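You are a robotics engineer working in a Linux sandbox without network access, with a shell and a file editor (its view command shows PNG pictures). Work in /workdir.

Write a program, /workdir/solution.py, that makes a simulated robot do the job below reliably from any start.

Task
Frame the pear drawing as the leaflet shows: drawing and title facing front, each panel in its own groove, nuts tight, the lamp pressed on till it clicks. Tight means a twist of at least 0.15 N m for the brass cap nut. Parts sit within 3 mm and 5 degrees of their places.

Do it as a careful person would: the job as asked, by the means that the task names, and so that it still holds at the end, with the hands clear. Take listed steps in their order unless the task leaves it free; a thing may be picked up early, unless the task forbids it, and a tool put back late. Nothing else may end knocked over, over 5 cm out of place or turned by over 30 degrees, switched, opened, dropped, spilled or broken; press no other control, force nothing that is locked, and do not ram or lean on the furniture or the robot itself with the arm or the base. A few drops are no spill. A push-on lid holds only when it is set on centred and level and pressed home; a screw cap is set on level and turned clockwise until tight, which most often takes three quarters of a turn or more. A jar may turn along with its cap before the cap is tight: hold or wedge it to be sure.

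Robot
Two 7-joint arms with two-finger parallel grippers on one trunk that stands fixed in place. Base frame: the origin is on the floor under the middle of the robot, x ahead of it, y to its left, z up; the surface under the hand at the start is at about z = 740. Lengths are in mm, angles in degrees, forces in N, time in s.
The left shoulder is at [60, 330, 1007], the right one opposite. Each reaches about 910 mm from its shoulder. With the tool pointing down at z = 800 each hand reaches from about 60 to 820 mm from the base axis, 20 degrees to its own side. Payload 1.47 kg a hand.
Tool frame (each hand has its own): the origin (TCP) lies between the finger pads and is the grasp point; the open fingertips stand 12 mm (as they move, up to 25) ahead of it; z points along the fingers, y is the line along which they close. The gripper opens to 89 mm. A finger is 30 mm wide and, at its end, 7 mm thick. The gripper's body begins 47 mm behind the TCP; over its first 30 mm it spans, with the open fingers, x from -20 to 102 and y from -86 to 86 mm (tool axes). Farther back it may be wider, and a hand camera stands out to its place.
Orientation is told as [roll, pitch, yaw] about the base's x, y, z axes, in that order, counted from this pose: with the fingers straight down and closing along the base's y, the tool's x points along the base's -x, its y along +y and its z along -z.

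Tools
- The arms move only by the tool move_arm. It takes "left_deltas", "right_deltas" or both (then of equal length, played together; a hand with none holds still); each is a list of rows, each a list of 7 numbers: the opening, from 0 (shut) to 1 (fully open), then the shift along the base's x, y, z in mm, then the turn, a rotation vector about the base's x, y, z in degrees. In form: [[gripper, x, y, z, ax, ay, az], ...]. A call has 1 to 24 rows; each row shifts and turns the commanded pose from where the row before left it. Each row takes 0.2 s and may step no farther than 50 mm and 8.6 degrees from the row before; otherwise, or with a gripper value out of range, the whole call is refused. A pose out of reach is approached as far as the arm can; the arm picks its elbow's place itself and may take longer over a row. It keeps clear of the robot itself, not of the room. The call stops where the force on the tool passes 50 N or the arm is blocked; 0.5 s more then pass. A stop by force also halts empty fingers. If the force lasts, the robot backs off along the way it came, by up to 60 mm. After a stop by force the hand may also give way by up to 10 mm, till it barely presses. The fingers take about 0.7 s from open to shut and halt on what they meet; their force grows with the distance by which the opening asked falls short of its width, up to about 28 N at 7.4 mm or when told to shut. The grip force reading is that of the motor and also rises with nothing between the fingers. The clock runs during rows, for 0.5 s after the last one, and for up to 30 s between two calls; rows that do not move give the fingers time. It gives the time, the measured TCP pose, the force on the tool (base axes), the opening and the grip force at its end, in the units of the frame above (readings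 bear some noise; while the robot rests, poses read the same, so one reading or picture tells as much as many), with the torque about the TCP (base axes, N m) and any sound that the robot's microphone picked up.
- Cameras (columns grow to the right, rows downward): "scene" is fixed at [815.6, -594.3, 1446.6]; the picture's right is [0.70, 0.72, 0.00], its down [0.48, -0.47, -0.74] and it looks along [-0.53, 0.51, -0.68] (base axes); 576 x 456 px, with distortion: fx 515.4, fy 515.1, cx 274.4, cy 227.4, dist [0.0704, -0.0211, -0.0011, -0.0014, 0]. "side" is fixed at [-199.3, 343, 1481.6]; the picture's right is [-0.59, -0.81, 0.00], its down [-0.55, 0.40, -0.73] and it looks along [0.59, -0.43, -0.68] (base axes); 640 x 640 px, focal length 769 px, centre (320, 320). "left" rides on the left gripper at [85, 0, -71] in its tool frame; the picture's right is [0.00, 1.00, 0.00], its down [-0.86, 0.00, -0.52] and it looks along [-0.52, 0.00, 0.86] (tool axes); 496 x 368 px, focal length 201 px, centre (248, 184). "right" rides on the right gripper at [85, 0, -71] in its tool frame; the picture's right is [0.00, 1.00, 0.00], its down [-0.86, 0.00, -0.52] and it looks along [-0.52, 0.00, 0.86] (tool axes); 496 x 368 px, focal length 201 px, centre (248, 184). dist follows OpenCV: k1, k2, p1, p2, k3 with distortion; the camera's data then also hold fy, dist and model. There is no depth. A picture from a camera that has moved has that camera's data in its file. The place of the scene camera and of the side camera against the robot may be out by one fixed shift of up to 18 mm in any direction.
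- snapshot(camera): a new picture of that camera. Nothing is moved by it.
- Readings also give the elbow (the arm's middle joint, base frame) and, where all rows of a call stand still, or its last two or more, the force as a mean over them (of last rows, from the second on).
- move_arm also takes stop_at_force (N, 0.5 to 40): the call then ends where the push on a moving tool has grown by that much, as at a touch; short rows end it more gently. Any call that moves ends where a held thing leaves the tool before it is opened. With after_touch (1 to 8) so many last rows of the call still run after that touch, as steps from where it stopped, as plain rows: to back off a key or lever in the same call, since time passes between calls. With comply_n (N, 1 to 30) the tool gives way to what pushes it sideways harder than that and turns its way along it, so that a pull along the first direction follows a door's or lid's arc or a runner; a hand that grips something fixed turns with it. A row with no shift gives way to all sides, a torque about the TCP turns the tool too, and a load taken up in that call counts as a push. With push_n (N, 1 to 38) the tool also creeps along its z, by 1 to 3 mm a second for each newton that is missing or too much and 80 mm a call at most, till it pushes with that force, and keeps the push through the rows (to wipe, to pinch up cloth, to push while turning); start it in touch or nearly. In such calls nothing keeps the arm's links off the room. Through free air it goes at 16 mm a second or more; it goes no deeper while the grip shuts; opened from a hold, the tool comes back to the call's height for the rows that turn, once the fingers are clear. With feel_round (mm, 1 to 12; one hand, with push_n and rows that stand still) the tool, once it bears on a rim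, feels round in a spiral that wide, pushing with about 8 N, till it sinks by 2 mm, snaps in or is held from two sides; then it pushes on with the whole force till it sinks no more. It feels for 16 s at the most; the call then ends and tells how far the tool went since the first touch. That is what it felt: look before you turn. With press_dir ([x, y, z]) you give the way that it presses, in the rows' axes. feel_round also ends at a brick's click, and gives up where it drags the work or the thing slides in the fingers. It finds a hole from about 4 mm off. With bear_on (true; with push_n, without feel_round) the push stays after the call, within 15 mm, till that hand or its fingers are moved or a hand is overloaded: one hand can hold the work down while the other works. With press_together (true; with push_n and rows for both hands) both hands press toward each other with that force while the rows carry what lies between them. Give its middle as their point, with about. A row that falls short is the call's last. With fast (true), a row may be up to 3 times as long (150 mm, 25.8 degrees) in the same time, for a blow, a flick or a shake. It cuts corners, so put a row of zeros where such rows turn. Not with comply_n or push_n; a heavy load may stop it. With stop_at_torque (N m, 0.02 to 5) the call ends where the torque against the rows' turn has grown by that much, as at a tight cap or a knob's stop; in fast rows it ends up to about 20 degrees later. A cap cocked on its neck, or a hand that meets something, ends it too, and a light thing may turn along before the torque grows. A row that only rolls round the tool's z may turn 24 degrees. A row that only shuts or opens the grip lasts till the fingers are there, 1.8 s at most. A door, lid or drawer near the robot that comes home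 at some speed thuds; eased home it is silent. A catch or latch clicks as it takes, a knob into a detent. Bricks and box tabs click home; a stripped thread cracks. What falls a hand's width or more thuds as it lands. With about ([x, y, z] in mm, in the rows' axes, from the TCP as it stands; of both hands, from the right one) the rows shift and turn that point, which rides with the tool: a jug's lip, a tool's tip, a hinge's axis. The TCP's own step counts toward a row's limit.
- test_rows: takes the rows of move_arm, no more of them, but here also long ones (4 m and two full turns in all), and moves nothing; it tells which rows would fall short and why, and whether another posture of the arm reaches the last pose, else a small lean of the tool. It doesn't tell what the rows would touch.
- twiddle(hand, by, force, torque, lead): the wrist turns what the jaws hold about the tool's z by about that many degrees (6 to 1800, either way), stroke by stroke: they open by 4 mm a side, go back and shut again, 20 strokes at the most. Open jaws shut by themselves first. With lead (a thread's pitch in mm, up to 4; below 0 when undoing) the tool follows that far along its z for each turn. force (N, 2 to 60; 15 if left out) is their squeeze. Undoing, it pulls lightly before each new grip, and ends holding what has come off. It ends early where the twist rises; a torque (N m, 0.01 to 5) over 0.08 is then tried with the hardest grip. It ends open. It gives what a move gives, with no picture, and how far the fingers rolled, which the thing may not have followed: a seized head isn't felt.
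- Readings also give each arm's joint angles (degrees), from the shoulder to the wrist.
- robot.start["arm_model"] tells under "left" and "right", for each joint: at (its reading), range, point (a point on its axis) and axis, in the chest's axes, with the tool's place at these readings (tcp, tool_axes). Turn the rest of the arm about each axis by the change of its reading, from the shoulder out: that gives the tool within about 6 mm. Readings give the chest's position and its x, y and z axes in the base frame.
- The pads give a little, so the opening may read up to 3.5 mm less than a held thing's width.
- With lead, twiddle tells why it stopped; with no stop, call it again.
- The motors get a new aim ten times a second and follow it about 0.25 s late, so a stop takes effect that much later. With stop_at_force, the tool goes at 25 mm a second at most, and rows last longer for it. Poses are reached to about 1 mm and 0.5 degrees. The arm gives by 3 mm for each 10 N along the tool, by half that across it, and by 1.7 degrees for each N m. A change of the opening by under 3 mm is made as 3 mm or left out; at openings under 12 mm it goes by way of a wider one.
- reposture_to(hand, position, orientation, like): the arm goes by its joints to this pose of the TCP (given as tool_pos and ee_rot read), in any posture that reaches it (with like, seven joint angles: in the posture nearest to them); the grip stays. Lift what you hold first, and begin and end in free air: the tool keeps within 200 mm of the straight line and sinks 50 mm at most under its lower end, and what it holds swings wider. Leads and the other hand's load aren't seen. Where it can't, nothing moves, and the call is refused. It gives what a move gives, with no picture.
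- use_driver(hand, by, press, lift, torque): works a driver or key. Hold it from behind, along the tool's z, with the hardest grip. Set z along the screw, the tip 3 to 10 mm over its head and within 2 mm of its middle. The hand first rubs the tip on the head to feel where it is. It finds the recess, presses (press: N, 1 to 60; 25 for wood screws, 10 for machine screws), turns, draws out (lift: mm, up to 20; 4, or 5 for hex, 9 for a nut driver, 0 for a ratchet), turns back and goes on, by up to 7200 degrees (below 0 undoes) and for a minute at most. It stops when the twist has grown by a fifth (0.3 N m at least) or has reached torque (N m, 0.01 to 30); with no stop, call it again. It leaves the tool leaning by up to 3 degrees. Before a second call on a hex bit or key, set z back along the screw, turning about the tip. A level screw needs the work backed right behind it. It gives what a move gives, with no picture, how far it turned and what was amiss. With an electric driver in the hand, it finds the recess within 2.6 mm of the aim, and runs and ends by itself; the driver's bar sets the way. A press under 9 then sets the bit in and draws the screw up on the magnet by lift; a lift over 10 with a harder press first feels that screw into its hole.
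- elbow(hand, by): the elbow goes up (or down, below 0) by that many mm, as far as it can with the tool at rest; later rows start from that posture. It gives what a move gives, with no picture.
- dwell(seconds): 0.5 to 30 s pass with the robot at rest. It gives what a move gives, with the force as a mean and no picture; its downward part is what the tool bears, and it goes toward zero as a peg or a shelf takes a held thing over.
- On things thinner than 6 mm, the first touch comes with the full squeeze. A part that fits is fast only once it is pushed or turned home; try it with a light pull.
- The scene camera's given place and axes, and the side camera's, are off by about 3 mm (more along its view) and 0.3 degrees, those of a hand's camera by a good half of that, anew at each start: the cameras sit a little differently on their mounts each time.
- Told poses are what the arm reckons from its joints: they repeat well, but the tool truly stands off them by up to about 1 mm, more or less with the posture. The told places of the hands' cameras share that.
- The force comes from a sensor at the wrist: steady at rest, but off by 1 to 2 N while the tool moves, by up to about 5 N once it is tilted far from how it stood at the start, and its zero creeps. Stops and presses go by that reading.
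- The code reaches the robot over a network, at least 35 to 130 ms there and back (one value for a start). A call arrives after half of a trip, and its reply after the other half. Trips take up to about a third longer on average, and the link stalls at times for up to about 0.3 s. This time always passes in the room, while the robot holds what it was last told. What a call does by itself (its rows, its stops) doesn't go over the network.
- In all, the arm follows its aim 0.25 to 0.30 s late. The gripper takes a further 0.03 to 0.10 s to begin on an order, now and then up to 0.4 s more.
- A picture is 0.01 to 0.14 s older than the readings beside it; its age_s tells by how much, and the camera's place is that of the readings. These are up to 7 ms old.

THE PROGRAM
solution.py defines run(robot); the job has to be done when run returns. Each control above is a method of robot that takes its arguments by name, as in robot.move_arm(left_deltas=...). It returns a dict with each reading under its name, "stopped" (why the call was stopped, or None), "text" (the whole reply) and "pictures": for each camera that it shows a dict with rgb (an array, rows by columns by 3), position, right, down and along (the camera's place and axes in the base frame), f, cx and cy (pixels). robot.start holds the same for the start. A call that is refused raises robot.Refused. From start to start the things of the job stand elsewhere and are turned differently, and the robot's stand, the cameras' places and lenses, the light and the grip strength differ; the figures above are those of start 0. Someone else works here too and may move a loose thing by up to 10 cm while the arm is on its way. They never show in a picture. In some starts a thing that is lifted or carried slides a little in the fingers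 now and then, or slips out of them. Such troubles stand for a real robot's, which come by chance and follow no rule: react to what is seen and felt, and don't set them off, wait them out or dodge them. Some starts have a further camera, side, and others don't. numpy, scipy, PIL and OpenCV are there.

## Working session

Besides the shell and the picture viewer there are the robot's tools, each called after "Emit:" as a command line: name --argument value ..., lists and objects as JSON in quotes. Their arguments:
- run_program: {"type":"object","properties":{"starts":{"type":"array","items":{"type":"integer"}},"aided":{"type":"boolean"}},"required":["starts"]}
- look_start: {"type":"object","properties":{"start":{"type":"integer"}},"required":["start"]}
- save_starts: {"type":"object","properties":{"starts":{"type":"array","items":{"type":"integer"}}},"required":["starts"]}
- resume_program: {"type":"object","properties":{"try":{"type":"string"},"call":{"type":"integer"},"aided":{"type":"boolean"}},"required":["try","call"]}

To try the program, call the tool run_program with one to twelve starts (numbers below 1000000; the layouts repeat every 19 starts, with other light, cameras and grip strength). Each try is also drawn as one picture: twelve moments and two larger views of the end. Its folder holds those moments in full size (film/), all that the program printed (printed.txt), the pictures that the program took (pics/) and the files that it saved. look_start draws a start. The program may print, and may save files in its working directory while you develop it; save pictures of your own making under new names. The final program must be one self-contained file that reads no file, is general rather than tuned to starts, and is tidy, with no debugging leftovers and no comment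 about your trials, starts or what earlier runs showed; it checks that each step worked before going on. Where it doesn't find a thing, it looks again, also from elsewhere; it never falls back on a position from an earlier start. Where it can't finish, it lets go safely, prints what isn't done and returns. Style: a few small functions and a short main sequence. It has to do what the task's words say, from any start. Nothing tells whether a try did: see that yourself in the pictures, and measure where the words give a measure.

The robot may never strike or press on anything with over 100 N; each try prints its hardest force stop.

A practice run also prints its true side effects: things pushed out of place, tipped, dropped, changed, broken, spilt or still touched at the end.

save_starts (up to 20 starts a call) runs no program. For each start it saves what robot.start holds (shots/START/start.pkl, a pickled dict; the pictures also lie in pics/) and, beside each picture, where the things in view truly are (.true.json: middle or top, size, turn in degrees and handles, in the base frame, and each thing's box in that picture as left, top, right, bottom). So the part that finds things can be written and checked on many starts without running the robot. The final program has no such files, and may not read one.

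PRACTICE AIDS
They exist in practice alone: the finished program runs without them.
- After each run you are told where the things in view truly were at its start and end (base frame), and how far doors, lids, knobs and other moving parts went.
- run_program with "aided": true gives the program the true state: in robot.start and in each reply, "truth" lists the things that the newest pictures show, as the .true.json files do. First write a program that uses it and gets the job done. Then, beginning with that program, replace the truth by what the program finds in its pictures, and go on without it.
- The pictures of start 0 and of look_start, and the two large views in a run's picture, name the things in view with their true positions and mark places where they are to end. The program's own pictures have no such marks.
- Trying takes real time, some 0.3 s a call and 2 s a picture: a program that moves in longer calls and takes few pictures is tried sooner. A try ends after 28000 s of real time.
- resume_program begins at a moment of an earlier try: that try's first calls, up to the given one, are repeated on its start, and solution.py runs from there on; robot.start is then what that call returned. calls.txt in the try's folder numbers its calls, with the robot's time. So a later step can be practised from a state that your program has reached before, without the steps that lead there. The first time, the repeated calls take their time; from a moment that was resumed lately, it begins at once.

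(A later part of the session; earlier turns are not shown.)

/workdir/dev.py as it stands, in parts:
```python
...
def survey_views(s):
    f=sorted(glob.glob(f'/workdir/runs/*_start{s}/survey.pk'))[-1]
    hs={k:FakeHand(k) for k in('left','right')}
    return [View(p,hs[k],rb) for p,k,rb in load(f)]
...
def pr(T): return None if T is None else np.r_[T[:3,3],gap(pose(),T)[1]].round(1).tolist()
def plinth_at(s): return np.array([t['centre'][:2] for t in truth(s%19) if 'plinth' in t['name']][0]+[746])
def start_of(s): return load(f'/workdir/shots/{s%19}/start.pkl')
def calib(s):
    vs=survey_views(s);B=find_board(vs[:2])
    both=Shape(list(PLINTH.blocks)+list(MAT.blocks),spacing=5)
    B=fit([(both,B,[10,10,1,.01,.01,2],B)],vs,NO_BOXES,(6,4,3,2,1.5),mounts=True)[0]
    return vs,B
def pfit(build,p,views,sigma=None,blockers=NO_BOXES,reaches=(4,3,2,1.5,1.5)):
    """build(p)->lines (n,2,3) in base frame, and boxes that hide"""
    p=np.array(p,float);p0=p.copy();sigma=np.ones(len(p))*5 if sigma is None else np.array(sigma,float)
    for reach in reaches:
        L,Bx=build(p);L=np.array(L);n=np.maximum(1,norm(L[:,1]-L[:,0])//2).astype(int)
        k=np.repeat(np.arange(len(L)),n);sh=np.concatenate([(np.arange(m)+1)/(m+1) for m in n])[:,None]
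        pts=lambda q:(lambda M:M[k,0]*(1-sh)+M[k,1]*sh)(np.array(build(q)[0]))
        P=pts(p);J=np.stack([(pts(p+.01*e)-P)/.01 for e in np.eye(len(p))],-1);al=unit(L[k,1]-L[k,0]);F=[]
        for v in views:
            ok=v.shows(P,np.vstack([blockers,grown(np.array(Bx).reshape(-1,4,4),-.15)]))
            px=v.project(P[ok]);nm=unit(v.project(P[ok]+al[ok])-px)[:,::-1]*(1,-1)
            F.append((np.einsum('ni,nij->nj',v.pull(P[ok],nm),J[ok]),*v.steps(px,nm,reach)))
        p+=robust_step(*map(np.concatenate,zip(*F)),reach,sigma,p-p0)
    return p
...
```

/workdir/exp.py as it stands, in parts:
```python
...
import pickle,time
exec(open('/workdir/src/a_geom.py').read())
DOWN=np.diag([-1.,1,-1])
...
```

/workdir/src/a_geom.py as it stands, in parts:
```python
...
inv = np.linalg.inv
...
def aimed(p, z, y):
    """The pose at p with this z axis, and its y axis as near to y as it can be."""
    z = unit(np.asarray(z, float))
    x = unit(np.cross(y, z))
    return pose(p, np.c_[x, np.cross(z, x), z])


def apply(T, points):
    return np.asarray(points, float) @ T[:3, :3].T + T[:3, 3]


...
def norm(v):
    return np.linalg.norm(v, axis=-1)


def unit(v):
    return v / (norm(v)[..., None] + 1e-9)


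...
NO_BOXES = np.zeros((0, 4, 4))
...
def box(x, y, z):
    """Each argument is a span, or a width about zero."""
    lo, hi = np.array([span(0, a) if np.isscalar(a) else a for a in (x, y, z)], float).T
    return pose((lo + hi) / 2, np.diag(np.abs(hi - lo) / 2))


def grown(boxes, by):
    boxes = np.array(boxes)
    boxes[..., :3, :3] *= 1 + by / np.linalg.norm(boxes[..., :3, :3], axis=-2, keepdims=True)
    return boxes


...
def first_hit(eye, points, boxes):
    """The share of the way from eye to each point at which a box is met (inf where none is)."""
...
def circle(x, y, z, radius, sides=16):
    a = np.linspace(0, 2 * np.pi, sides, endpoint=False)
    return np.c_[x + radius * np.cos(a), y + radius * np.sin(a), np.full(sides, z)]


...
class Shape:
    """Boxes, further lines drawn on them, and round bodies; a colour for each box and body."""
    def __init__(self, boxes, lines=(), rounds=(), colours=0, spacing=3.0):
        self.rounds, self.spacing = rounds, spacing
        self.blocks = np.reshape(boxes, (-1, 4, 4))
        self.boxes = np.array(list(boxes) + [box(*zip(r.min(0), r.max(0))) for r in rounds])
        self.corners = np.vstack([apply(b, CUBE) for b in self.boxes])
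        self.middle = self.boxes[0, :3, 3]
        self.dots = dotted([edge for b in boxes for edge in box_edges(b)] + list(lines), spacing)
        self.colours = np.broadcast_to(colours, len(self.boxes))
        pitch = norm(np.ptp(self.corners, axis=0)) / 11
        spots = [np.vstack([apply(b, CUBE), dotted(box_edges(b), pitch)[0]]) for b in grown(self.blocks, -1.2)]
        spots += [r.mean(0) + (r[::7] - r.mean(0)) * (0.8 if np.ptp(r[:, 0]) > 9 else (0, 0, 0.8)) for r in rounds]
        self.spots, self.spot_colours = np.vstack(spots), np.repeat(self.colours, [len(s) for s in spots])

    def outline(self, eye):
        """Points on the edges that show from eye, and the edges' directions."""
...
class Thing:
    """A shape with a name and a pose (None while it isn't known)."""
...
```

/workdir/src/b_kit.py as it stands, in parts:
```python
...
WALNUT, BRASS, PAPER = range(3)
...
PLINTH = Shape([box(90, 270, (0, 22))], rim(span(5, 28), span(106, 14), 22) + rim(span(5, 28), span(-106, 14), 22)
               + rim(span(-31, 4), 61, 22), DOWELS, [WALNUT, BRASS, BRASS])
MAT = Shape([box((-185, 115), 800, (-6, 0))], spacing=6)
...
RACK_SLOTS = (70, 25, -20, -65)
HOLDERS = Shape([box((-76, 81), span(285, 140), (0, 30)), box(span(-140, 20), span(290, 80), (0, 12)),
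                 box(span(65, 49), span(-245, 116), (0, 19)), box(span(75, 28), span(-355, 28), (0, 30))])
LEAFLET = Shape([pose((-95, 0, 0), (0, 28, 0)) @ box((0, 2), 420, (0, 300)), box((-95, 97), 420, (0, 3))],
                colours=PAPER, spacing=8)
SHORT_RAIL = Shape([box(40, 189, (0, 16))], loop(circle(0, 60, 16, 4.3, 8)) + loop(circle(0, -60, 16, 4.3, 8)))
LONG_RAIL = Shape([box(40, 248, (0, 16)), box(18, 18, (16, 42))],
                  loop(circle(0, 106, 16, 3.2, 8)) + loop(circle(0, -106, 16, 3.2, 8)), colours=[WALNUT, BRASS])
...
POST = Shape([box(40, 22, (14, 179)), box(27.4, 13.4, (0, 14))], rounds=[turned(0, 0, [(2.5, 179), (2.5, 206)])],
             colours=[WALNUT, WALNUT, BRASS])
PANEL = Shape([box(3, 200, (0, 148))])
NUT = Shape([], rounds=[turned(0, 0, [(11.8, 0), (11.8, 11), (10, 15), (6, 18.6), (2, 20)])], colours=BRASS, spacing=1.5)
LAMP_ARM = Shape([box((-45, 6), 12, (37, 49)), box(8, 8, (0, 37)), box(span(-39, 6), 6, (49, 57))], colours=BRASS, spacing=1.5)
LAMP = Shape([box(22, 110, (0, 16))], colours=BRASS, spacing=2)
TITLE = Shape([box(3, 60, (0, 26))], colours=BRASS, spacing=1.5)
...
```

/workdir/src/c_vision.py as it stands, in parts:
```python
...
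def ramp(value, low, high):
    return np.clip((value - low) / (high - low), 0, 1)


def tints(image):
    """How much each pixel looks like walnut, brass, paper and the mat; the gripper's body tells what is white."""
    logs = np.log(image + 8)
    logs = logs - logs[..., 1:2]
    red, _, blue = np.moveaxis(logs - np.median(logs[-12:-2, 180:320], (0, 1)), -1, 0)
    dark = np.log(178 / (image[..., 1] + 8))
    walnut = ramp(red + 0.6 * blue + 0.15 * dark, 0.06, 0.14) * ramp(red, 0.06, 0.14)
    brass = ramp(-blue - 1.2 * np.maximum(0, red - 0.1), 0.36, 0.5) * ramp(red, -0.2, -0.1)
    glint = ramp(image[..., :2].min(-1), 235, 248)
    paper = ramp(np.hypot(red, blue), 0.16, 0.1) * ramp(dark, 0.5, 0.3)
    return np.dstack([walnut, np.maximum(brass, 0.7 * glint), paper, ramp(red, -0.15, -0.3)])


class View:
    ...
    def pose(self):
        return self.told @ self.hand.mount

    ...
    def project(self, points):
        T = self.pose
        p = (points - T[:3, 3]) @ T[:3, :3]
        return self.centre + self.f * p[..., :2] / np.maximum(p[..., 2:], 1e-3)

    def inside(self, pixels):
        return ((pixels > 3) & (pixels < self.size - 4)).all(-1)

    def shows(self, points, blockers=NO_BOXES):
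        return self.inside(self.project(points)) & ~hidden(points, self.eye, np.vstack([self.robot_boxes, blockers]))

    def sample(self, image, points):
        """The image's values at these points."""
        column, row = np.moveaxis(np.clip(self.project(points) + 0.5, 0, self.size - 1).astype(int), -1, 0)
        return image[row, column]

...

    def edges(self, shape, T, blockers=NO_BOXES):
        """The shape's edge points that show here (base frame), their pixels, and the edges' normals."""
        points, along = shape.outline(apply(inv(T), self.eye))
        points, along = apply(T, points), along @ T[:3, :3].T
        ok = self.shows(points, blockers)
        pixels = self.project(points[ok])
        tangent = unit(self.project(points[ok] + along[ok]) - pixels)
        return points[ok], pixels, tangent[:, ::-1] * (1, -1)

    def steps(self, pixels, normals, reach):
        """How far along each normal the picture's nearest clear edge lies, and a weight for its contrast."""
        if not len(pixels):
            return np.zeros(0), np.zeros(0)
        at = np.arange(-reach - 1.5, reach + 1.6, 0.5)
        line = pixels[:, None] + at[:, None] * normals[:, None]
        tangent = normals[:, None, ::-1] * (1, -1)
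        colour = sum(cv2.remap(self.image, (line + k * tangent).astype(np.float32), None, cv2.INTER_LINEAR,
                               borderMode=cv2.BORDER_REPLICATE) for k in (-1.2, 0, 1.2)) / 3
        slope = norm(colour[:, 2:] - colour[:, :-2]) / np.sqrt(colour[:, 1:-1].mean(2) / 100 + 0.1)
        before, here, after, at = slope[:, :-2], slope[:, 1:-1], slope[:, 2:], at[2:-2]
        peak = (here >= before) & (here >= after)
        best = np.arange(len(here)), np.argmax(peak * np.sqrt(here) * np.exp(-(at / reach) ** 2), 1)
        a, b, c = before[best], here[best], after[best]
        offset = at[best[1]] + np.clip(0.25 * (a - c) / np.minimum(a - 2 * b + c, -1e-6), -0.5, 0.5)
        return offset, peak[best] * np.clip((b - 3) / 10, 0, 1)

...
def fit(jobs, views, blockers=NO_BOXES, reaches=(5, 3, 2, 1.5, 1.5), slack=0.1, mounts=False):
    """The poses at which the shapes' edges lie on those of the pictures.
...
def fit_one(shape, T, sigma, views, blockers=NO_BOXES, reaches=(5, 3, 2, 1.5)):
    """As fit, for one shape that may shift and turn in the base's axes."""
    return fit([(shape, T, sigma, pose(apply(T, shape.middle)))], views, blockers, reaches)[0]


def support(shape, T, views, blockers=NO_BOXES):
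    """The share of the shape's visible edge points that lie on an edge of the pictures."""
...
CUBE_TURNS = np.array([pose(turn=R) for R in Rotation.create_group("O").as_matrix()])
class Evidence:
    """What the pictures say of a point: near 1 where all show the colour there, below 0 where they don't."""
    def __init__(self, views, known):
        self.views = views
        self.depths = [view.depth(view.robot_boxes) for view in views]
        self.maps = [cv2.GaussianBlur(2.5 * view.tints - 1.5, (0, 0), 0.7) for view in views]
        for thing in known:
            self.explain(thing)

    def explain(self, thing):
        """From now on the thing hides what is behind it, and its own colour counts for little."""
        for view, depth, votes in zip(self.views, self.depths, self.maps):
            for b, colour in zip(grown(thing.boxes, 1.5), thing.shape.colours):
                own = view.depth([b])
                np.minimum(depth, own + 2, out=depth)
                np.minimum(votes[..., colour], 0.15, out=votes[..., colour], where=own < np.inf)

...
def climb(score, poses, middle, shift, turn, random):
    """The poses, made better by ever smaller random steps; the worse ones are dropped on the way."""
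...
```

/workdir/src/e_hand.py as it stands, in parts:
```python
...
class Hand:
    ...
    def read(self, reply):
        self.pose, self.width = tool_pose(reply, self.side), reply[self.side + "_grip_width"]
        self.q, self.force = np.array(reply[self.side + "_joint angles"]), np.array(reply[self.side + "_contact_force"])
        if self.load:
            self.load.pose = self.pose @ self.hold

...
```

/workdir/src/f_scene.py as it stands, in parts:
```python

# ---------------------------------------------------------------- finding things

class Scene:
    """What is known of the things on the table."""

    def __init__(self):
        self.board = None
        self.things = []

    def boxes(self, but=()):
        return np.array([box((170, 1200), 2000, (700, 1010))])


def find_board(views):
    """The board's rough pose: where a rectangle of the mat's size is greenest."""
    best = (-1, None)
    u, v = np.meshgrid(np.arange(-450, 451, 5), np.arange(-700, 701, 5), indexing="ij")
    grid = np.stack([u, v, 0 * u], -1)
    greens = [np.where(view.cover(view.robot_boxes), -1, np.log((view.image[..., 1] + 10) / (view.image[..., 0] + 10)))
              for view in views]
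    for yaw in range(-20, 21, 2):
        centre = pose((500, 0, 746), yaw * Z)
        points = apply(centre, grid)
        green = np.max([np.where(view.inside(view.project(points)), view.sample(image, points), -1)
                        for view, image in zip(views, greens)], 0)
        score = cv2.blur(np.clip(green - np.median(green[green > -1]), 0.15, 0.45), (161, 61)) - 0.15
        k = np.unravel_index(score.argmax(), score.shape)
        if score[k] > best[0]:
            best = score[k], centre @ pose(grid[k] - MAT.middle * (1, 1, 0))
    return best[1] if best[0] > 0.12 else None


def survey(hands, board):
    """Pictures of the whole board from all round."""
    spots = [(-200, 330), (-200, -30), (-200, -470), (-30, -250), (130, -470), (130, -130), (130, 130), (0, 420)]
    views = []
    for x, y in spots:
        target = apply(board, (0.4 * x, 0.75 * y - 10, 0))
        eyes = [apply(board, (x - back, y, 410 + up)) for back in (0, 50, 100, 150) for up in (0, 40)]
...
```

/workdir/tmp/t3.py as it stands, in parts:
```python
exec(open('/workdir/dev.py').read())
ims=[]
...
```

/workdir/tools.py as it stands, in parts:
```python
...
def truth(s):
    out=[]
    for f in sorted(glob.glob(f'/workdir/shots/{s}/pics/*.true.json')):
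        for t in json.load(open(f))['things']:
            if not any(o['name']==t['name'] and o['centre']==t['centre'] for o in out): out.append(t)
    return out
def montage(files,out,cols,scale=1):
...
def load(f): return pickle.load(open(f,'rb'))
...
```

View /workdir/tmp/m1.png

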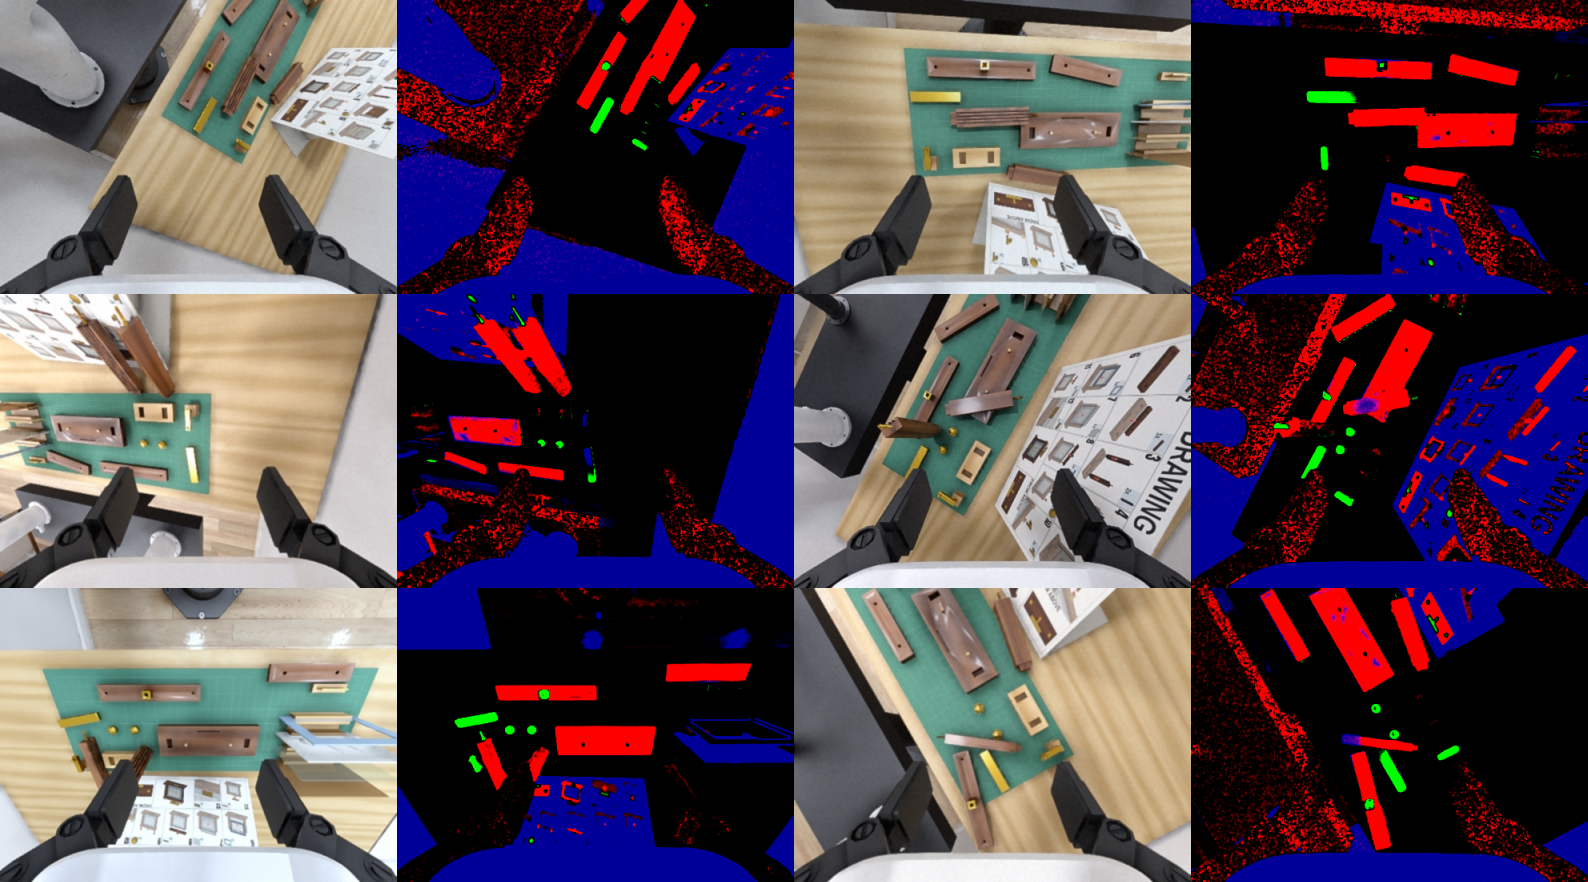

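```bash
cd /workdir; python - <<'EOF'
s=open('src/b_kit.py').read()
s=s.replace('pose((-95, 0, 0), (0, 28, 0)) @ box((0, 2), 420, (0, 300)), box((-95, 97), 420, (0, 3))','pose((-96, 0, 4), (0, 30, 0)) @ box((0, 2), 420, (0, 296)), box(194, 420, (0, 3))')
open('src/b_kit.py','w').write(s)
s=open('src/c_vision.py').read()
a=s.index('    def edges(');b=s.index('    def steps(')
s=s[:a]+'''    def edges(self, shape, T, blockers=NO_BOXES):
        """The shape's edge points that show here (base frame), their pixels, and the edges' normals.

        Edges that run close inside the silhouette are left out: the picture can't tell them from it."""
        points, along = shape.outline(apply(inv(T), self.eye))
        points, along = apply(T, points), along @ T[:3, :3].T
        ok = self.shows(points, blockers)
        points, along = points[ok], along[ok]
        rays = points - self.eye
        aside = unit(np.cross(rays, along)) * norm(rays)[:, None] / self.f
        beside = points + np.reshape([0.2, -0.2, 2.2, -2.2], (4, 1, 1)) * aside
        covered = first_hit(self.eye, beside.reshape(-1, 3), T @ shape.blocks).reshape(2, 2, -1) < np.inf
        ok = covered[1].all(0) | ~covered[0].all(0)
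        pixels = self.project(points[ok])
        tangent = unit(self.project(points[ok] + along[ok]) - pixels)
        return points[ok], pixels, tangent[:, ::-1] * (1, -1)

'''+s[b:]
s+='''

def distinct(poses, shape, most):
    """The first few of the poses that differ from each other."""
    kept = []
    for T in poses:
        corners = apply(T, shape.corners)
        if len(kept) < most and all(norm(corners[:, None] - apply(K, shape.corners)).min(1).max() > 9 for K in kept):
            kept.append(T)
    return kept


def hunt(shape, evidence, points, floor, blockers):
    """The shape's best pose among the points of its colour, and its merit."""
    random = np.random.default_rng(0)
    votes = evidence(points, shape.colours[0])
    points, votes = points[votes > 0.25], votes[votes > 0.25]
    if len(points) < 2:
        return -1, None
    size = norm(np.ptp(shape.corners, axis=0))
    first, second = points[random.choice(len(points), (2, 40000), p=votes ** 2 / (votes ** 2).sum())]
    near = np.flatnonzero(np.abs(norm(second - first) / size - 0.4) < 0.3)[:1500]
    seeds = np.array([pose((a + b) / 2) @ (aimed((0, 0, 0), b - a, Z + 0.01) if k % 3 else aimed((0, 0, 0), Z, b - a + 0.01))
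                      for k, (a, b) in enumerate(zip(first[near], second[near]))]).reshape(-1, 1, 4, 4)
    seeds = (seeds @ CUBE_TURNS[random.integers(24, size=(len(seeds), 3))] @ pose(-shape.middle)).reshape(-1, 4, 4)

    def score(poses):
        lowest = (poses[..., 2, :3] @ shape.corners.T).min(-1) + poses[..., 2, 3]
        return evidence.score(shape, poses) - 0.03 * np.maximum(0, floor - lowest) + 0.03 * (poses[..., 2, 2] > 0.95)

    found = [(-1, None)]
    for T in distinct(climb(score, seeds, shape.middle, size / 14 + 2, 18, random), shape, 3):
        turns = [pose(shape.middle) @ R @ pose(-shape.middle) for R in CUBE_TURNS]
        poses = T @ turns
        for T in distinct(poses[np.argsort(-score(poses))][:8], shape, 3):
            T = fit_one(shape, T, [4] * 3 + [6] * 3, evidence.views, blockers)
            found.append((score(T) + 1.5 * support(shape, T, evidence.views, blockers), T))
    return max(found, key=lambda option: option[0])
'''
open('src/c_vision.py','w').write(s)
open('src/f_scene.py','w').write('''

# ---------------------------------------------------------------- finding things

def find_board(views):
    """The board's rough pose: where a rectangle of the mat's size is greenest."""
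    best = (0.35, None)
    grid = np.moveaxis(np.mgrid[-450:451:5, -700:701:5, 0:1], 0, -1)[:, :, 0]
    for yaw in range(-20, 21, 2):
        centre = pose((500, 0, 746), yaw * Z)
        points = apply(centre, grid)
        green = np.max([view.inside(view.project(points)) * view.sample(view.tints[..., 3], points) for view in views], 0)
        score = cv2.blur(green, (161, 61))
        k = np.unravel_index(score.argmax(), score.shape)
        if score[k] > best[0]:
            best = score[k], centre @ pose(grid[k] - MAT.middle * (1, 1, 0))
    return best[1]


def calibrate(board, views):
    """The board's exact pose; how the cameras sit on the hands is found along with it."""
    whole = Shape([*PLINTH.blocks, *MAT.blocks, *HOLDERS.blocks[1:]], spacing=4)
    return fit([(whole, board, (10, 10, 1, 0.01, 0.01, 2), board)], views, NO_BOXES, (6, 4, 3, 2, 1.5), mounts=True)[0]


def find_leaflet(board, evidence):
    """The leaflet's pose on the table."""
    sheet = apply(LEAFLET.blocks[0], np.mgrid[0:1, -0.95:1:0.19, -0.95:1:0.19].reshape(3, -1).T)
    beside = apply(LEAFLET.blocks[0], [(0, y, z) for y in (-1.08, 1.08) for z in np.arange(-0.9, 0.3, 0.1)]
                   + [(0, y, -1.1) for y in np.arange(-0.9, 1, 0.1)])
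    best, middle = None, board @ pose((280, 0, -6))
    for step in (40, 13, 4):
        poses = np.array([middle @ pose((step * x, step * y, 0), step / 4 * yaw * Z)
                          for x in range(-3, 4) for y in range(-7, 8) for yaw in range(-3, 4)])
        votes = [evidence(points @ poses[:, :3, :3].transpose(0, 2, 1) + poses[:, None, :3, 3], PAPER).mean(1) for points in (sheet, beside)]
        middle = poses[np.argmax(votes[0] - 0.5 * votes[1])]
    return fit_one(LEAFLET, middle, (5, 5, 0.1, 0.01, 0.01, 2), evidence.views)
''')
EOF
python - <<'EOF'
s=open('/workdir/dev.py').read()
a=s.index('def calib(');b=s.index('def pfit')
s=s[:a]+'''def calib(s):
    vs=survey_views(s);return vs,calibrate(find_board(vs[:2]),vs)
ALL=[0,1,2,3,4,5,6,7,8,9,10,11,12,14,15,16,17,18]
'''+s[b:]
open('/workdir/dev.py','w').write(s)
EOF
cat > tmp/t4.py <<'EOF'
exec(open('/workdir/dev.py').read())
for s in ALL:
    vs,B=calib(s);t0=time.time()
    known=[Thing('plinth',PLINTH,B),Thing('h',HOLDERS,B)]+[Thing('p',PANEL,B@pose((x,285,4))) for x in RACK_SLOTS]
    ev=Evidence(vs,known);t1=time.time()
    L=find_leaflet(B,ev)
    t=[t for t in truth(s) if 'leaflet' in t['name']]
    print(s,pr(inv(pose(plinth_at(s)))@B),pr(vs[0].hand.mount)[:3],pr(vs[1].hand.mount)[:3],pr(L),t and (t[0]['centre'],t[0]['yaw']+90),round(support(LEAFLET,L,vs),2),round(t1-t0,1),round(time.time()-t1,1))
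EOF
python tmp/t4.py
```

```text
0 [-0.5, 0.8, 2.4, 0.0, 0.0, 0.0] [-0.4, 0.3, -5.5] [0.5, 0.3, -4.5] [692.5, -106.0, 742.4, 0.0, -0.0, 12.2] ([692.0, -107.0, 873.0], 12.0) 0.59 0.6 0.2
1 [1.6, 0.7, -2.3, -0.0, -0.0, -0.1] [-0.2, 0.6, -1.0] [1.7, -2.2, -1.4] [798.4, 49.6, 737.7, -0.0, -0.0, -7.5] ([795.0, 51.0, 873.0], -7.0) 0.63 0.6 0.2
2 [1.6, -1.1, -2.3, -0.0, -0.0, -0.0] [-1.9, 0.1, -0.3] [1.7, 0.2, -3.6] [782.2, -63.9, 737.8, -0.0, -0.0, -3.8] ([779.0, -62.0, 873.0], -4.0) 0.6 0.7 0.2
3 [-0.6, 0.5, -1.3, 0.0, 0.0, 0.1] [-0.6, 1.0, -6.5] [1.2, -0.9, 0.6] [739.1, 69.9, 738.7, 0.0, 0.0, -15.4] ([738.0, 69.0, 873.0], -15.0) 0.62 0.6 0.2
4 [1.0, 0.1, -0.3, 0.0, -0.0, -0.0] [0.3, 1.5, 1.3] [0.7, 0.3, -2.8] [771.9, 23.1, 739.8, 0.0, -0.0, 3.1] ([769.0, 22.0, 873.0], 3.0) 0.56 0.6 0.2
5 [1.2, -0.6, 0.8, -0.0, -0.0, -0.1] [0.8, 0.6, -3.4] [2.6, 1.1, -4.8] [791.6, -185.7, 740.9, -0.0, -0.0, -6.0] ([789.0, -185.0, 873.0], -6.0) 0.56 0.6 0.2
6 [-0.3, -0.7, 0.2, -0.0, 0.0, 0.0] [1.6, -0.4, -3.8] [0.8, 1.0, 1.2] [803.2, 3.3, 740.2, -0.0, 0.0, -14.8] ([803.0, 4.0, 873.0], -15.0) 0.55 0.6 0.2
7 [-0.8, -0.0, -0.3, -0.0, 0.0, -0.1] [1.2, -1.7, -4.2] [1.5, 0.7, -4.4] [745.5, 38.8, 739.8, -0.0, 0.0, -10.4] ([745.0, 40.0, 873.0], -10.0) 0.59 0.6 0.2
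8 [-0.5, -0.3, -1.0, -0.0, 0.0, 0.1] [-0.0, -0.5, -2.0] [3.7, 1.7, -4.9] [707.2, 62.1, 739.0, -0.0, -0.0, -7.9] ([707.0, 63.0, 873.0], -8.0) 0.59 0.6 0.2
9 [-0.4, -0.2, 0.1, -0.0, -0.0, 0.0] [-0.9, -0.3, -3.4] [0.4, 0.5, -1.8] [676.1, -87.4, 740.1, -0.0, -0.0, 3.5] ([675.0, -87.0, 873.0], 4.0) 0.53 0.5 0.2
10 [-0.1, -0.3, -0.7, -0.0, 0.0, -0.0] [0.2, -0.5, -4.6] [1.0, 1.0, -1.2] [714.8, 131.0, 739.3, -0.0, 0.0, -3.2] ([714.0, 131.0, 873.0], -3.0) 0.59 0.6 0.2
11 [0.6, 0.3, -0.4, 0.0, -0.0, 0.1] [0.1, 0.0, -5.2] [2.0, -0.3, -3.5] [711.5, 65.9, 739.6, 0.0, -0.0, -0.9] ([710.0, 64.0, 873.0], -1.0) 0.57 0.6 0.2
12 [0.1, 0.5, -0.2, 0.0, 0.0, 0.1] [1.6, 0.8, -3.5] [-0.2, 0.8, -2.9] [705.9, 84.9, 739.9, 0.0, 0.0, 11.2] ([703.0, 84.0, 873.0], 11.0) 0.59 0.7 0.2
14 [0.4, 0.5, -1.2, -0.0, -0.0, -0.1] [0.4, 0.5, -2.3] [1.8, -0.3, -2.0] [707.8, -50.9, 738.8, -0.0, -0.0, 4.1] ([707.0, -50.0, 873.0], 4.0) 0.63 0.7 0.2
15 [0.0, 0.5, -0.5, 0.0, -0.0, 0.0] [-1.5, 2.5, 1.6] [1.1, -0.2, -1.3] [673.9, -113.3, 739.5, 0.0, -0.0, -9.9] ([673.0, -115.0, 873.0], -10.0) 0.57 0.6 0.2
16 [0.0, 0.8, -0.3, 0.0, 0.0, -0.1] [-0.4, 3.0, -2.8] [0.2, 1.4, -3.4] [688.1, -80.6, 739.7, 0.0, -0.0, 1.2] ([687.0, -81.0, 873.0], 1.0) 0.61 0.6 0.2
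17 [-0.4, -0.1, 0.5, 0.0, 0.0, 0.0] [-2.5, 0.5, -1.8] [1.5, 2.0, -1.9] [833.9, -145.4, 740.6, 0.0, 0.0, -11.9] [] 0.64 0.7 0.2
18 [1.0, 0.3, -1.7, 0.0, -0.0, 0.0] [0.5, 1.8, -1.1] [2.2, 1.1, -3.1] [884.9, -76.6, 738.3, 0.0, -0.0, -1.4] [] 0.59 0.6 0.2
```

```bash
cd /workdir; ls src; sed -i 's/(10, 10, 1, 0.01, 0.01, 2), board)/(10, 10, 0.05, 0.01, 0.01, 2), board)/' src/f_scene.py
cat > tmp/t5.py <<'EOF'
exec(open('/workdir/dev.py').read())
def detect(vs,B):
    known=[Thing('plinth',PLINTH,B),Thing('h',HOLDERS,B)]+[Thing('p',PANEL,B@pose((x,285,4))) for x in RACK_SLOTS]
    known+=[Thing('lamp arm',LAMP_ARM,B@pose((75,-355,3))),Thing('title',TITLE,B@pose((-140,290,4)))]
    ev=Evidence(vs,known)
    L=Thing('leaflet',LEAFLET,find_leaflet(B,ev));ev.explain(L);known.append(L)
    grid=apply(B,np.mgrid[-240:330:6,-560:560:6,0:130:6].reshape(3,-1).T)
    out=[]
    for group in ([('long',LONG_RAIL),('post',POST),('post',POST),('short',SHORT_RAIL)],[('picture lamp',LAMP),('nut',NUT),('nut',NUT)]):
        pts=grid[ev(grid,group[0][1].colours[0])>.25]
        while group:
            bl=np.vstack([t.boxes for t in known])
            opts=[(*hunt(sh,ev,pts,B[2,3]-6,bl),n,sh) for n,sh in dict(group).items()]
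            m,T,n,sh=max(opts,key=lambda o:o[0]);group.remove((n,sh))
            if T is None: continue
            t=Thing(n,sh,T);t.merit=m;t.others=[(o[2][:2],round(float(o[0]),2)) for o in opts if o[2]!=n];known.append(t);out.append(t);ev.explain(t)
    return out,known
def err(t,s):
    c=apply(t.pose,(t.shape.corners.min(0)+t.shape.corners.max(0))/2)
    C=apply(t.pose,t.shape.corners);c2=(C.min(0)+C.max(0))/2
    tr=[x for x in truth(s) if t.name in x['name']]
    return min([min(norm(c-x['centre']),norm(c2-x['centre'])) for x in tr])
if __name__=='__main__':
  for s in (list(map(int,sys.argv[1:])) or ALL):
    vs,B=calib(s);t0=time.time();out,known=detect(vs,B)
    print(s,round(time.time()-t0),[(t.name[:4],round(float(t.merit),2),int(err(t,s)),max([o[1] for o in t.others]+[0])) for t in out],flush=True)
    pickle.dump([(t.name,t.pose) for t in out],open(f'tmp/det{s}.pk','wb'))
EOF
OMP_NUM_THREADS=1 python tmp/t5.py 0 1 2 3 4 5 6 7 8 > tmp/o1 2>&1 & OMP_NUM_THREADS=1 python tmp/t5.py 9 10 11 12 14 15 16 17 18 > tmp/o2 2>&1; wait; cat tmp/o1 tmp/o2
```

```text
a_geom.py
b_kit.py
c_vision.py
d_arm.py
e_hand.py
f_scene.py
0 14 [('post', 1.25, 4, 1.15), ('shor', 1.18, 184, 1.05), ('post', 1.42, 1, 0.65), ('long', 0.71, 401, 0), ('nut', 1.56, 78, 1.39), ('nut', 1.34, 103, 1.21), ('pict', 1.0, 5, 0)]
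1 13 [('shor', 1.52, 25, 1.1), ('post', 1.49, 0, 0.81), ('post', 1.26, 15, 0.76), ('long', 0.84, 1, 0), ('nut', 1.48, 60, 1.2), ('nut', 1.31, 97, 1.08), ('pict', 1.14, 7, 0)]
2 12 [('shor', 1.22, 539, 1.08), ('post', 0.98, 226, 0.74), ('post', 1.24, 2, 0.61), ('long', 0.74, 259, 0), ('nut', 1.37, 51, 1.35), ('nut', 1.3, 63, 1.16), ('pict', 1.26, 3, 0)]
3 13 [('post', 1.43, 18, 1.25), ('post', 1.5, 0, 1.26), ('shor', 1.26, 251, 0.72), ('long', 0.77, 398, 0), ('nut', 1.07, 162, 0.98), ('nut', 1.09, 146, 0.84), ('pict', 0.82, 4, 0)]
4 13 [('shor', 1.31, 652, 1.31), ('post', 0.83, 595, 0.6), ('post', 0.93, 269, 0.53), ('long', 1.0, 392, 0), ('nut', 1.34, 103, 1.17), ('nut', 1.22, 129, 1.03), ('pict', 0.8, 12, 0)]
5 15 [('post', 1.39, 21, 1.14), ('shor', 1.11, 266, 0.98), ('post', 1.5, 2, 0.5), ('long', 0.84, 376, 0), ('nut', 1.47, 138, 1.22), ('nut', 1.25, 100, 1.14), ('pict', 0.94, 4, 0)]
6 14 [('post', 1.54, 1, 1.17), ('shor', 1.17, 279, 0.99), ('post', 1.55, 1, 0.68), ('long', 0.99, 414, 0), ('nut', 1.56, 62, 1.24), ('nut', 1.28, 92, 0.92), ('pict', 0.82, 10, 0)]
7 15 [('post', 1.36, 2, 1.19), ('shor', 1.25, 0, 0.83), ('post', 1.08, 1, 0.68), ('long', 1.24, 418, 0), ('nut', 1.48, 60, 1.4), ('nut', 1.38, 99, 1.22), ('pict', 1.12, 4, 0)]
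8 13 [('shor', 1.17, 297, 0.98), ('post', 1.1, 23, 0.68), ('post', 0.99, 449, 0.68), ('long', 0.63, 427, 0), ('nut', 1.51, 141, 1.31), ('nut', 1.31, 99, 1.15), ('pict', 1.03, 5, 0)]
9 13 [('post', 1.44, 18, 1.19), ('shor', 1.19, 391, 0.92), ('post', 1.09, 9, 0.68), ('long', 0.88, 379, 0), ('nut', 1.54, 60, 1.3), ('nut', 1.19, 100, 1.1), ('pict', 1.17, 1, 0)]
10 12 [('shor', 1.2, 288, 1.06), ('post', 1.52, 0, 0.62), ('post', 0.85, 458, 0.68), ('long', 0.86, 397, 0), ('nut', 1.27, 81, 1.19), ('nut', 1.25, 136, 0.98), ('pict', 1.13, 2, 0)]
11 13 [('post', 1.47, 0, 1.19), ('shor', 1.18, 496, 1.02), ('long', 1.15, 0, 0.95), ('post', 0.94, 313, 0), ('nut', 1.31, 72, 1.0), ('nut', 1.28, 100, 0.9), ('pict', 0.79, 5, 0)]
12 13 [('shor', 1.22, 272, 0.81), ('post', 1.15, 1, 0.6), ('post', 0.94, 346, 0.77), ('long', 0.64, 445, 0), ('nut', 1.17, 60, 1.02), ('nut', 1.2, 78, 0.92), ('pict', 0.85, 1, 0)]
14 11 [('shor', 1.17, 232, 1.06), ('long', 0.94, 354, 0.9), ('post', 0.91, 241, 0), ('post', 0.83, 134, 0), ('pict', 1.34, 3, 1.34), ('nut', 1.44, 2, 0), ('nut', 1.26, 2, 0)]
15 14 [('post', 1.55, 0, 1.33), ('post', 1.52, 1, 1.32), ('shor', 1.33, 265, 0.67), ('long', 0.4, 404, 0), ('nut', 1.59, 59, 1.23), ('nut', 1.29, 127, 1.09), ('pict', 0.9, 4, 0)]
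16 12 [('shor', 1.2, 275, 1.07), ('long', 0.87, 435, 0.83), ('post', 0.85, 379, 0), ('post', 1.16, 10, 0), ('nut', 1.58, 53, 1.56), ('nut', 1.49, 69, 1.31), ('pict', 1.15, 2, 0)]
17 13 [('shor', 1.15, 321, 0.95), ('post', 1.59, 0, 0.97), ('post', 0.82, 351, 0.76), ('long', 1.09, 405, 0), ('nut', 1.64, 54, 1.35), ('nut', 1.4, 102, 1.14), ('pict', 1.13, 3, 0)]
18 13 [('shor', 1.08, 381, 0.95), ('post', 1.47, 1, 0.63), ('long', 1.06, 315, 0.98), ('post', 0.97, 481, 0), ('nut', 1.46, 60, 1.19), ('nut', 1.43, 93, 1.1), ('pict', 0.88, 2, 0)]
```

```bash
cd /workdir; cat > tmp/t6.py <<'EOF'
exec(open('/workdir/dev.py').read())
SH={'long':LONG_RAIL,'short':SHORT_RAIL,'post':POST,'picture lamp':LAMP,'nut':NUT}
def setup(s):
    vs,B=calib(s)
    known=[Thing('plinth',PLINTH,B),Thing('h',HOLDERS,B)]+[Thing('p',PANEL,B@pose((x,285,4))) for x in RACK_SLOTS]
    known+=[Thing('lamp arm',LAMP_ARM,B@pose((75,-355,3))),Thing('title',TITLE,B@pose((-140,290,4)))]
    ev=Evidence(vs,known)
    L=Thing('leaflet',LEAFLET,find_leaflet(B,ev));ev.explain(L);known.append(L)
    return vs,B,known,ev
if __name__=='__main__':
  for s in ALL:
    vs,B,known,ev=setup(s);bl=np.vstack([t.boxes for t in known]);out=[];rng=np.random.default_rng(0)
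    for t in truth(s):
        n=[k for k in SH if k in t['name']]
        if not n: continue
        sh=SH[n[0]];c=(sh.corners.min(0)+sh.corners.max(0))/2
        if n[0]=='post':
            P=np.array([pose(t['centre'],R)@pose(-c) for R in Rotation.random(4000,random_state=0).as_matrix()])
            P=climb(lambda p:ev.score(sh,p)-.02*np.maximum(0,norm(p[...,:3,:3]@c+p[...,:3,3]-t['centre'])-4),P,c,2,12,rng)[:1]
            P=[P[0]@pose(turn=a*Z) for a in(0,30,60,90,120,150)]
        else: P=[pose(t['centre'],(t['yaw']+90)*Z)@pose(-c)]
        P=[fit_one(sh,T,[4]*3+[6]*3,vs,bl) for T in P];T=max(P,key=lambda T:support(sh,T,vs,bl)+ev.score(sh,T))
        out.append((n[0],T))
    pickle.dump(out,open(f'tmp/gt{s}.pk','wb'))
    print(s,[(n[:4],round(float(ev.score(SH[n],T)),2),round(float(support(SH[n],T,vs,bl)),2)) for n,T in out])
EOF
python tmp/t6.py
```

```text
0 [('shor', 0.02, 0.71), ('post', 0.32, 0.74), ('post', 0.47, 0.64), ('long', -0.3, 0.7), ('nut', 0.37, 0.59), ('nut', 0.58, 0.5), ('pict', 0.3, 0.73)]
1 [('shor', 0.37, 0.75), ('post', 0.47, 0.6), ('post', 0.42, 0.71), ('long', -0.32, 0.76), ('nut', 0.39, 0.61), ('nut', 0.39, 0.53), ('pict', 0.39, 0.73)]
2 [('shor', -0.04, 0.7), ('post', 0.39, 0.22), ('post', 0.31, 0.61), ('long', -0.38, 0.75), ('nut', 0.41, 0.48), ('nut', 0.54, 0.47), ('pict', 0.33, 0.7)]
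3 [('shor', -0.26, 0.77), ('post', 0.29, 0.81), ('post', 0.47, 0.63), ('long', -0.36, 0.77), ('nut', -1.33, 0.44), ('pict', 0.07, 0.74)]
4 [('shor', 0.02, 0.69), ('post', 0.42, 0.59), ('post', 0.12, 0.26), ('long', -0.45, 0.74), ('nut', 0.27, 0.55), ('nut', 0.36, 0.52), ('pict', 0.31, 0.7)]
5 [('shor', -0.38, 0.77), ('post', 0.5, 0.67), ('post', 0.51, 0.67), ('long', -0.45, 0.74), ('nut', 0.39, 0.55), ('nut', 0.6, 0.5), ('pict', 0.24, 0.64)]
6 [('shor', -0.48, 0.79), ('post', 0.41, 0.74), ('post', 0.33, 0.81), ('long', -0.37, 0.8), ('nut', 0.19, 0.61), ('nut', 0.38, 0.6), ('pict', 0.24, 0.8)]
7 [('shor', 0.01, 0.81), ('post', 0.24, 0.53), ('post', 0.15, 0.8), ('long', -0.37, 0.71), ('nut', 0.43, 0.61), ('nut', -1.38, 0.27), ('pict', 0.2, 0.78)]
8 [('shor', -0.42, 0.73), ('post', 0.29, 0.7), ('post', 0.09, 0.7), ('long', -0.24, 0.77), ('nut', 0.27, 0.54), ('nut', 0.39, 0.49), ('pict', 0.33, 0.73)]
9 [('shor', -0.13, 0.82), ('post', 0.52, 0.8), ('post', 0.52, 0.78), ('long', -0.09, 0.8), ('nut', 0.39, 0.63), ('nut', 0.57, 0.6), ('pict', 0.3, 0.78)]
10 [('shor', -0.1, 0.7), ('post', 0.02, 0.69), ('post', 0.38, 0.76), ('long', -0.34, 0.73), ('nut', 0.3, 0.59), ('nut', 0.41, 0.52), ('pict', 0.32, 0.75)]
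11 [('shor', -0.48, 0.74), ('post', 0.29, 0.78), ('post', -0.05, 0.76), ('long', 0.07, 0.73), ('nut', 0.2, 0.62), ('nut', 0.3, 0.56), ('pict', 0.21, 0.7)]
12 [('shor', -0.34, 0.78), ('post', -0.0, 0.66), ('post', 0.15, 0.67), ('long', -0.28, 0.7), ('nut', 0.19, 0.52), ('nut', 0.18, 0.57), ('pict', 0.02, 0.64)]
14 [('shor', -0.08, 0.78), ('post', 0.03, 0.71), ('post', 0.14, 0.76), ('long', -0.29, 0.71), ('nut', 0.51, 0.58), ('nut', 0.42, 0.52), ('pict', 0.21, 0.8)]
15 [('shor', -0.43, 0.76), ('post', 0.4, 0.77), ('post', 0.4, 0.76), ('long', -0.35, 0.78), ('nut', -0.05, 0.68), ('nut', -0.02, 0.62), ('pict', 0.11, 0.8)]
16 [('shor', -0.28, 0.83), ('post', 0.05, 0.75), ('post', 0.22, 0.77), ('long', -0.14, 0.83), ('nut', 0.42, 0.65), ('nut', 0.47, 0.59), ('pict', 0.37, 0.82)]
17 [('shor', 0.07, 0.77), ('post', 0.2, 0.78), ('post', 0.37, 0.79), ('long', -0.23, 0.82), ('nut', 0.48, 0.63), ('nut', 0.33, 0.59), ('pict', 0.37, 0.72)]
18 [('shor', -0.16, 0.85), ('post', 0.05, 0.74), ('post', 0.37, 0.74), ('long', -0.34, 0.77), ('nut', 0.11, 0.56), ('nut', 0.24, 0.6), ('pict', 0.26, 0.78)]
```

```bash
cd /workdir; python - <<'EOF'
s=open('src/c_vision.py').read()
s=s.replace("cv2.GaussianBlur(2.5 * view.tints - 1.5, (0, 0), 0.7)","cv2.GaussianBlur(2.5 * cv2.dilate(cv2.medianBlur(view.tints, 3), None) - 1.5, (0, 0), 1)")
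s=s.replace("return np.dstack([walnut, np.maximum(brass, 0.7 * glint), paper, ramp(red, -0.15, -0.3)])","return np.dstack([walnut, np.maximum(brass, 0.7 * glint), paper, ramp(red, -0.15, -0.3)]).astype(np.float32)")
open('src/c_vision.py','w').write(s)
s=open('src/a_geom.py').read()
s=s.replace("for b in grown(self.blocks, -1.2)]","for b in grown(self.blocks, -1.4)]")
open('src/a_geom.py','w').write(s)
EOF
cat > tmp/t7.py <<'EOF'
exec(open('/workdir/tmp/t6.py').read().split("if __name__")[0])
for s in ALL[::2]:
    vs,B,known,ev=setup(s);bl=np.vstack([t.boxes for t in known])
    grid=apply(B,np.mgrid[-240:330:6,-560:560:6,0:130:6].reshape(3,-1).T)
    gt=load(f'tmp/gt{s}.pk')
    print(s,[(n[:4],round(float(ev.score(SH[n],T)),2)) for n,T in gt],[(ev(grid,c)>.25).sum() for c in (0,1)])
EOF
python tmp/t7.py
```

```text
0 [('shor', 0.61), ('post', 0.62), ('post', 0.68), ('long', 0.31), ('nut', 0.74), ('nut', 0.81), ('pict', 0.66)] [np.int64(10369), np.int64(699)]
2 [('shor', 0.47), ('post', 0.44), ('post', 0.53), ('long', 0.3), ('nut', 0.72), ('nut', 0.79), ('pict', 0.65)] [np.int64(8106), np.int64(664)]
4 [('shor', 0.51), ('post', 0.57), ('post', 0.31), ('long', 0.24), ('nut', 0.63), ('nut', 0.64), ('pict', 0.59)] [np.int64(7776), np.int64(682)]
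6 [('shor', 0.29), ('post', 0.67), ('post', 0.58), ('long', 0.26), ('nut', 0.6), ('nut', 0.72), ('pict', 0.6)] [np.int64(7622), np.int64(649)]
8 [('shor', 0.34), ('post', 0.5), ('post', 0.47), ('long', 0.38), ('nut', 0.56), ('nut', 0.66), ('pict', 0.64)] [np.int64(7989), np.int64(684)]
10 [('shor', 0.56), ('post', 0.22), ('post', 0.65), ('long', 0.35), ('nut', 0.69), ('nut', 0.67), ('pict', 0.58)] [np.int64(8541), np.int64(724)]
12 [('shor', 0.28), ('post', 0.41), ('post', 0.52), ('long', 0.27), ('nut', 0.53), ('nut', 0.57), ('pict', 0.43)] [np.int64(7959), np.int64(526)]
15 [('shor', 0.29), ('post', 0.64), ('post', 0.62), ('long', 0.24), ('nut', 0.44), ('nut', 0.43), ('pict', 0.55)] [np.int64(8062), np.int64(566)]
17 [('shor', 0.59), ('post', 0.56), ('post', 0.71), ('long', 0.39), ('nut', 0.78), ('nut', 0.71), ('pict', 0.73)] [np.int64(7473), np.int64(711)]
```

```bash
cd /workdir; cat > tmp/t7.py <<'EOF'
exec(open('/workdir/tmp/t6.py').read().split("if __name__")[0])
vs,B,known,ev=setup(6);gt=load('tmp/gt6.pk');ims=[]
for k in (1,3,4,5,6,7):
    v=vs[k];m=np.clip((ev.maps[k][...,:3]+1.5)/2.5*255,0,255).astype(np.uint8)[...,::-1].copy();m[ev.depths[k]<200]//=3
    m=cv2.resize(m,None,fx=2,fy=2,interpolation=cv2.INTER_NEAREST)
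    for n,T in gt:
        for x,y in v.project(apply(T,SH[n].spots))*2+.5: cv2.circle(m,(int(x),int(y)),1,(255,255,255),-1)
    ims.append(m[:520,150:800])
montage(ims,'tmp/m1.png',3,.75)
EOF
python tmp/t7.py
```

```text
(no output)
```

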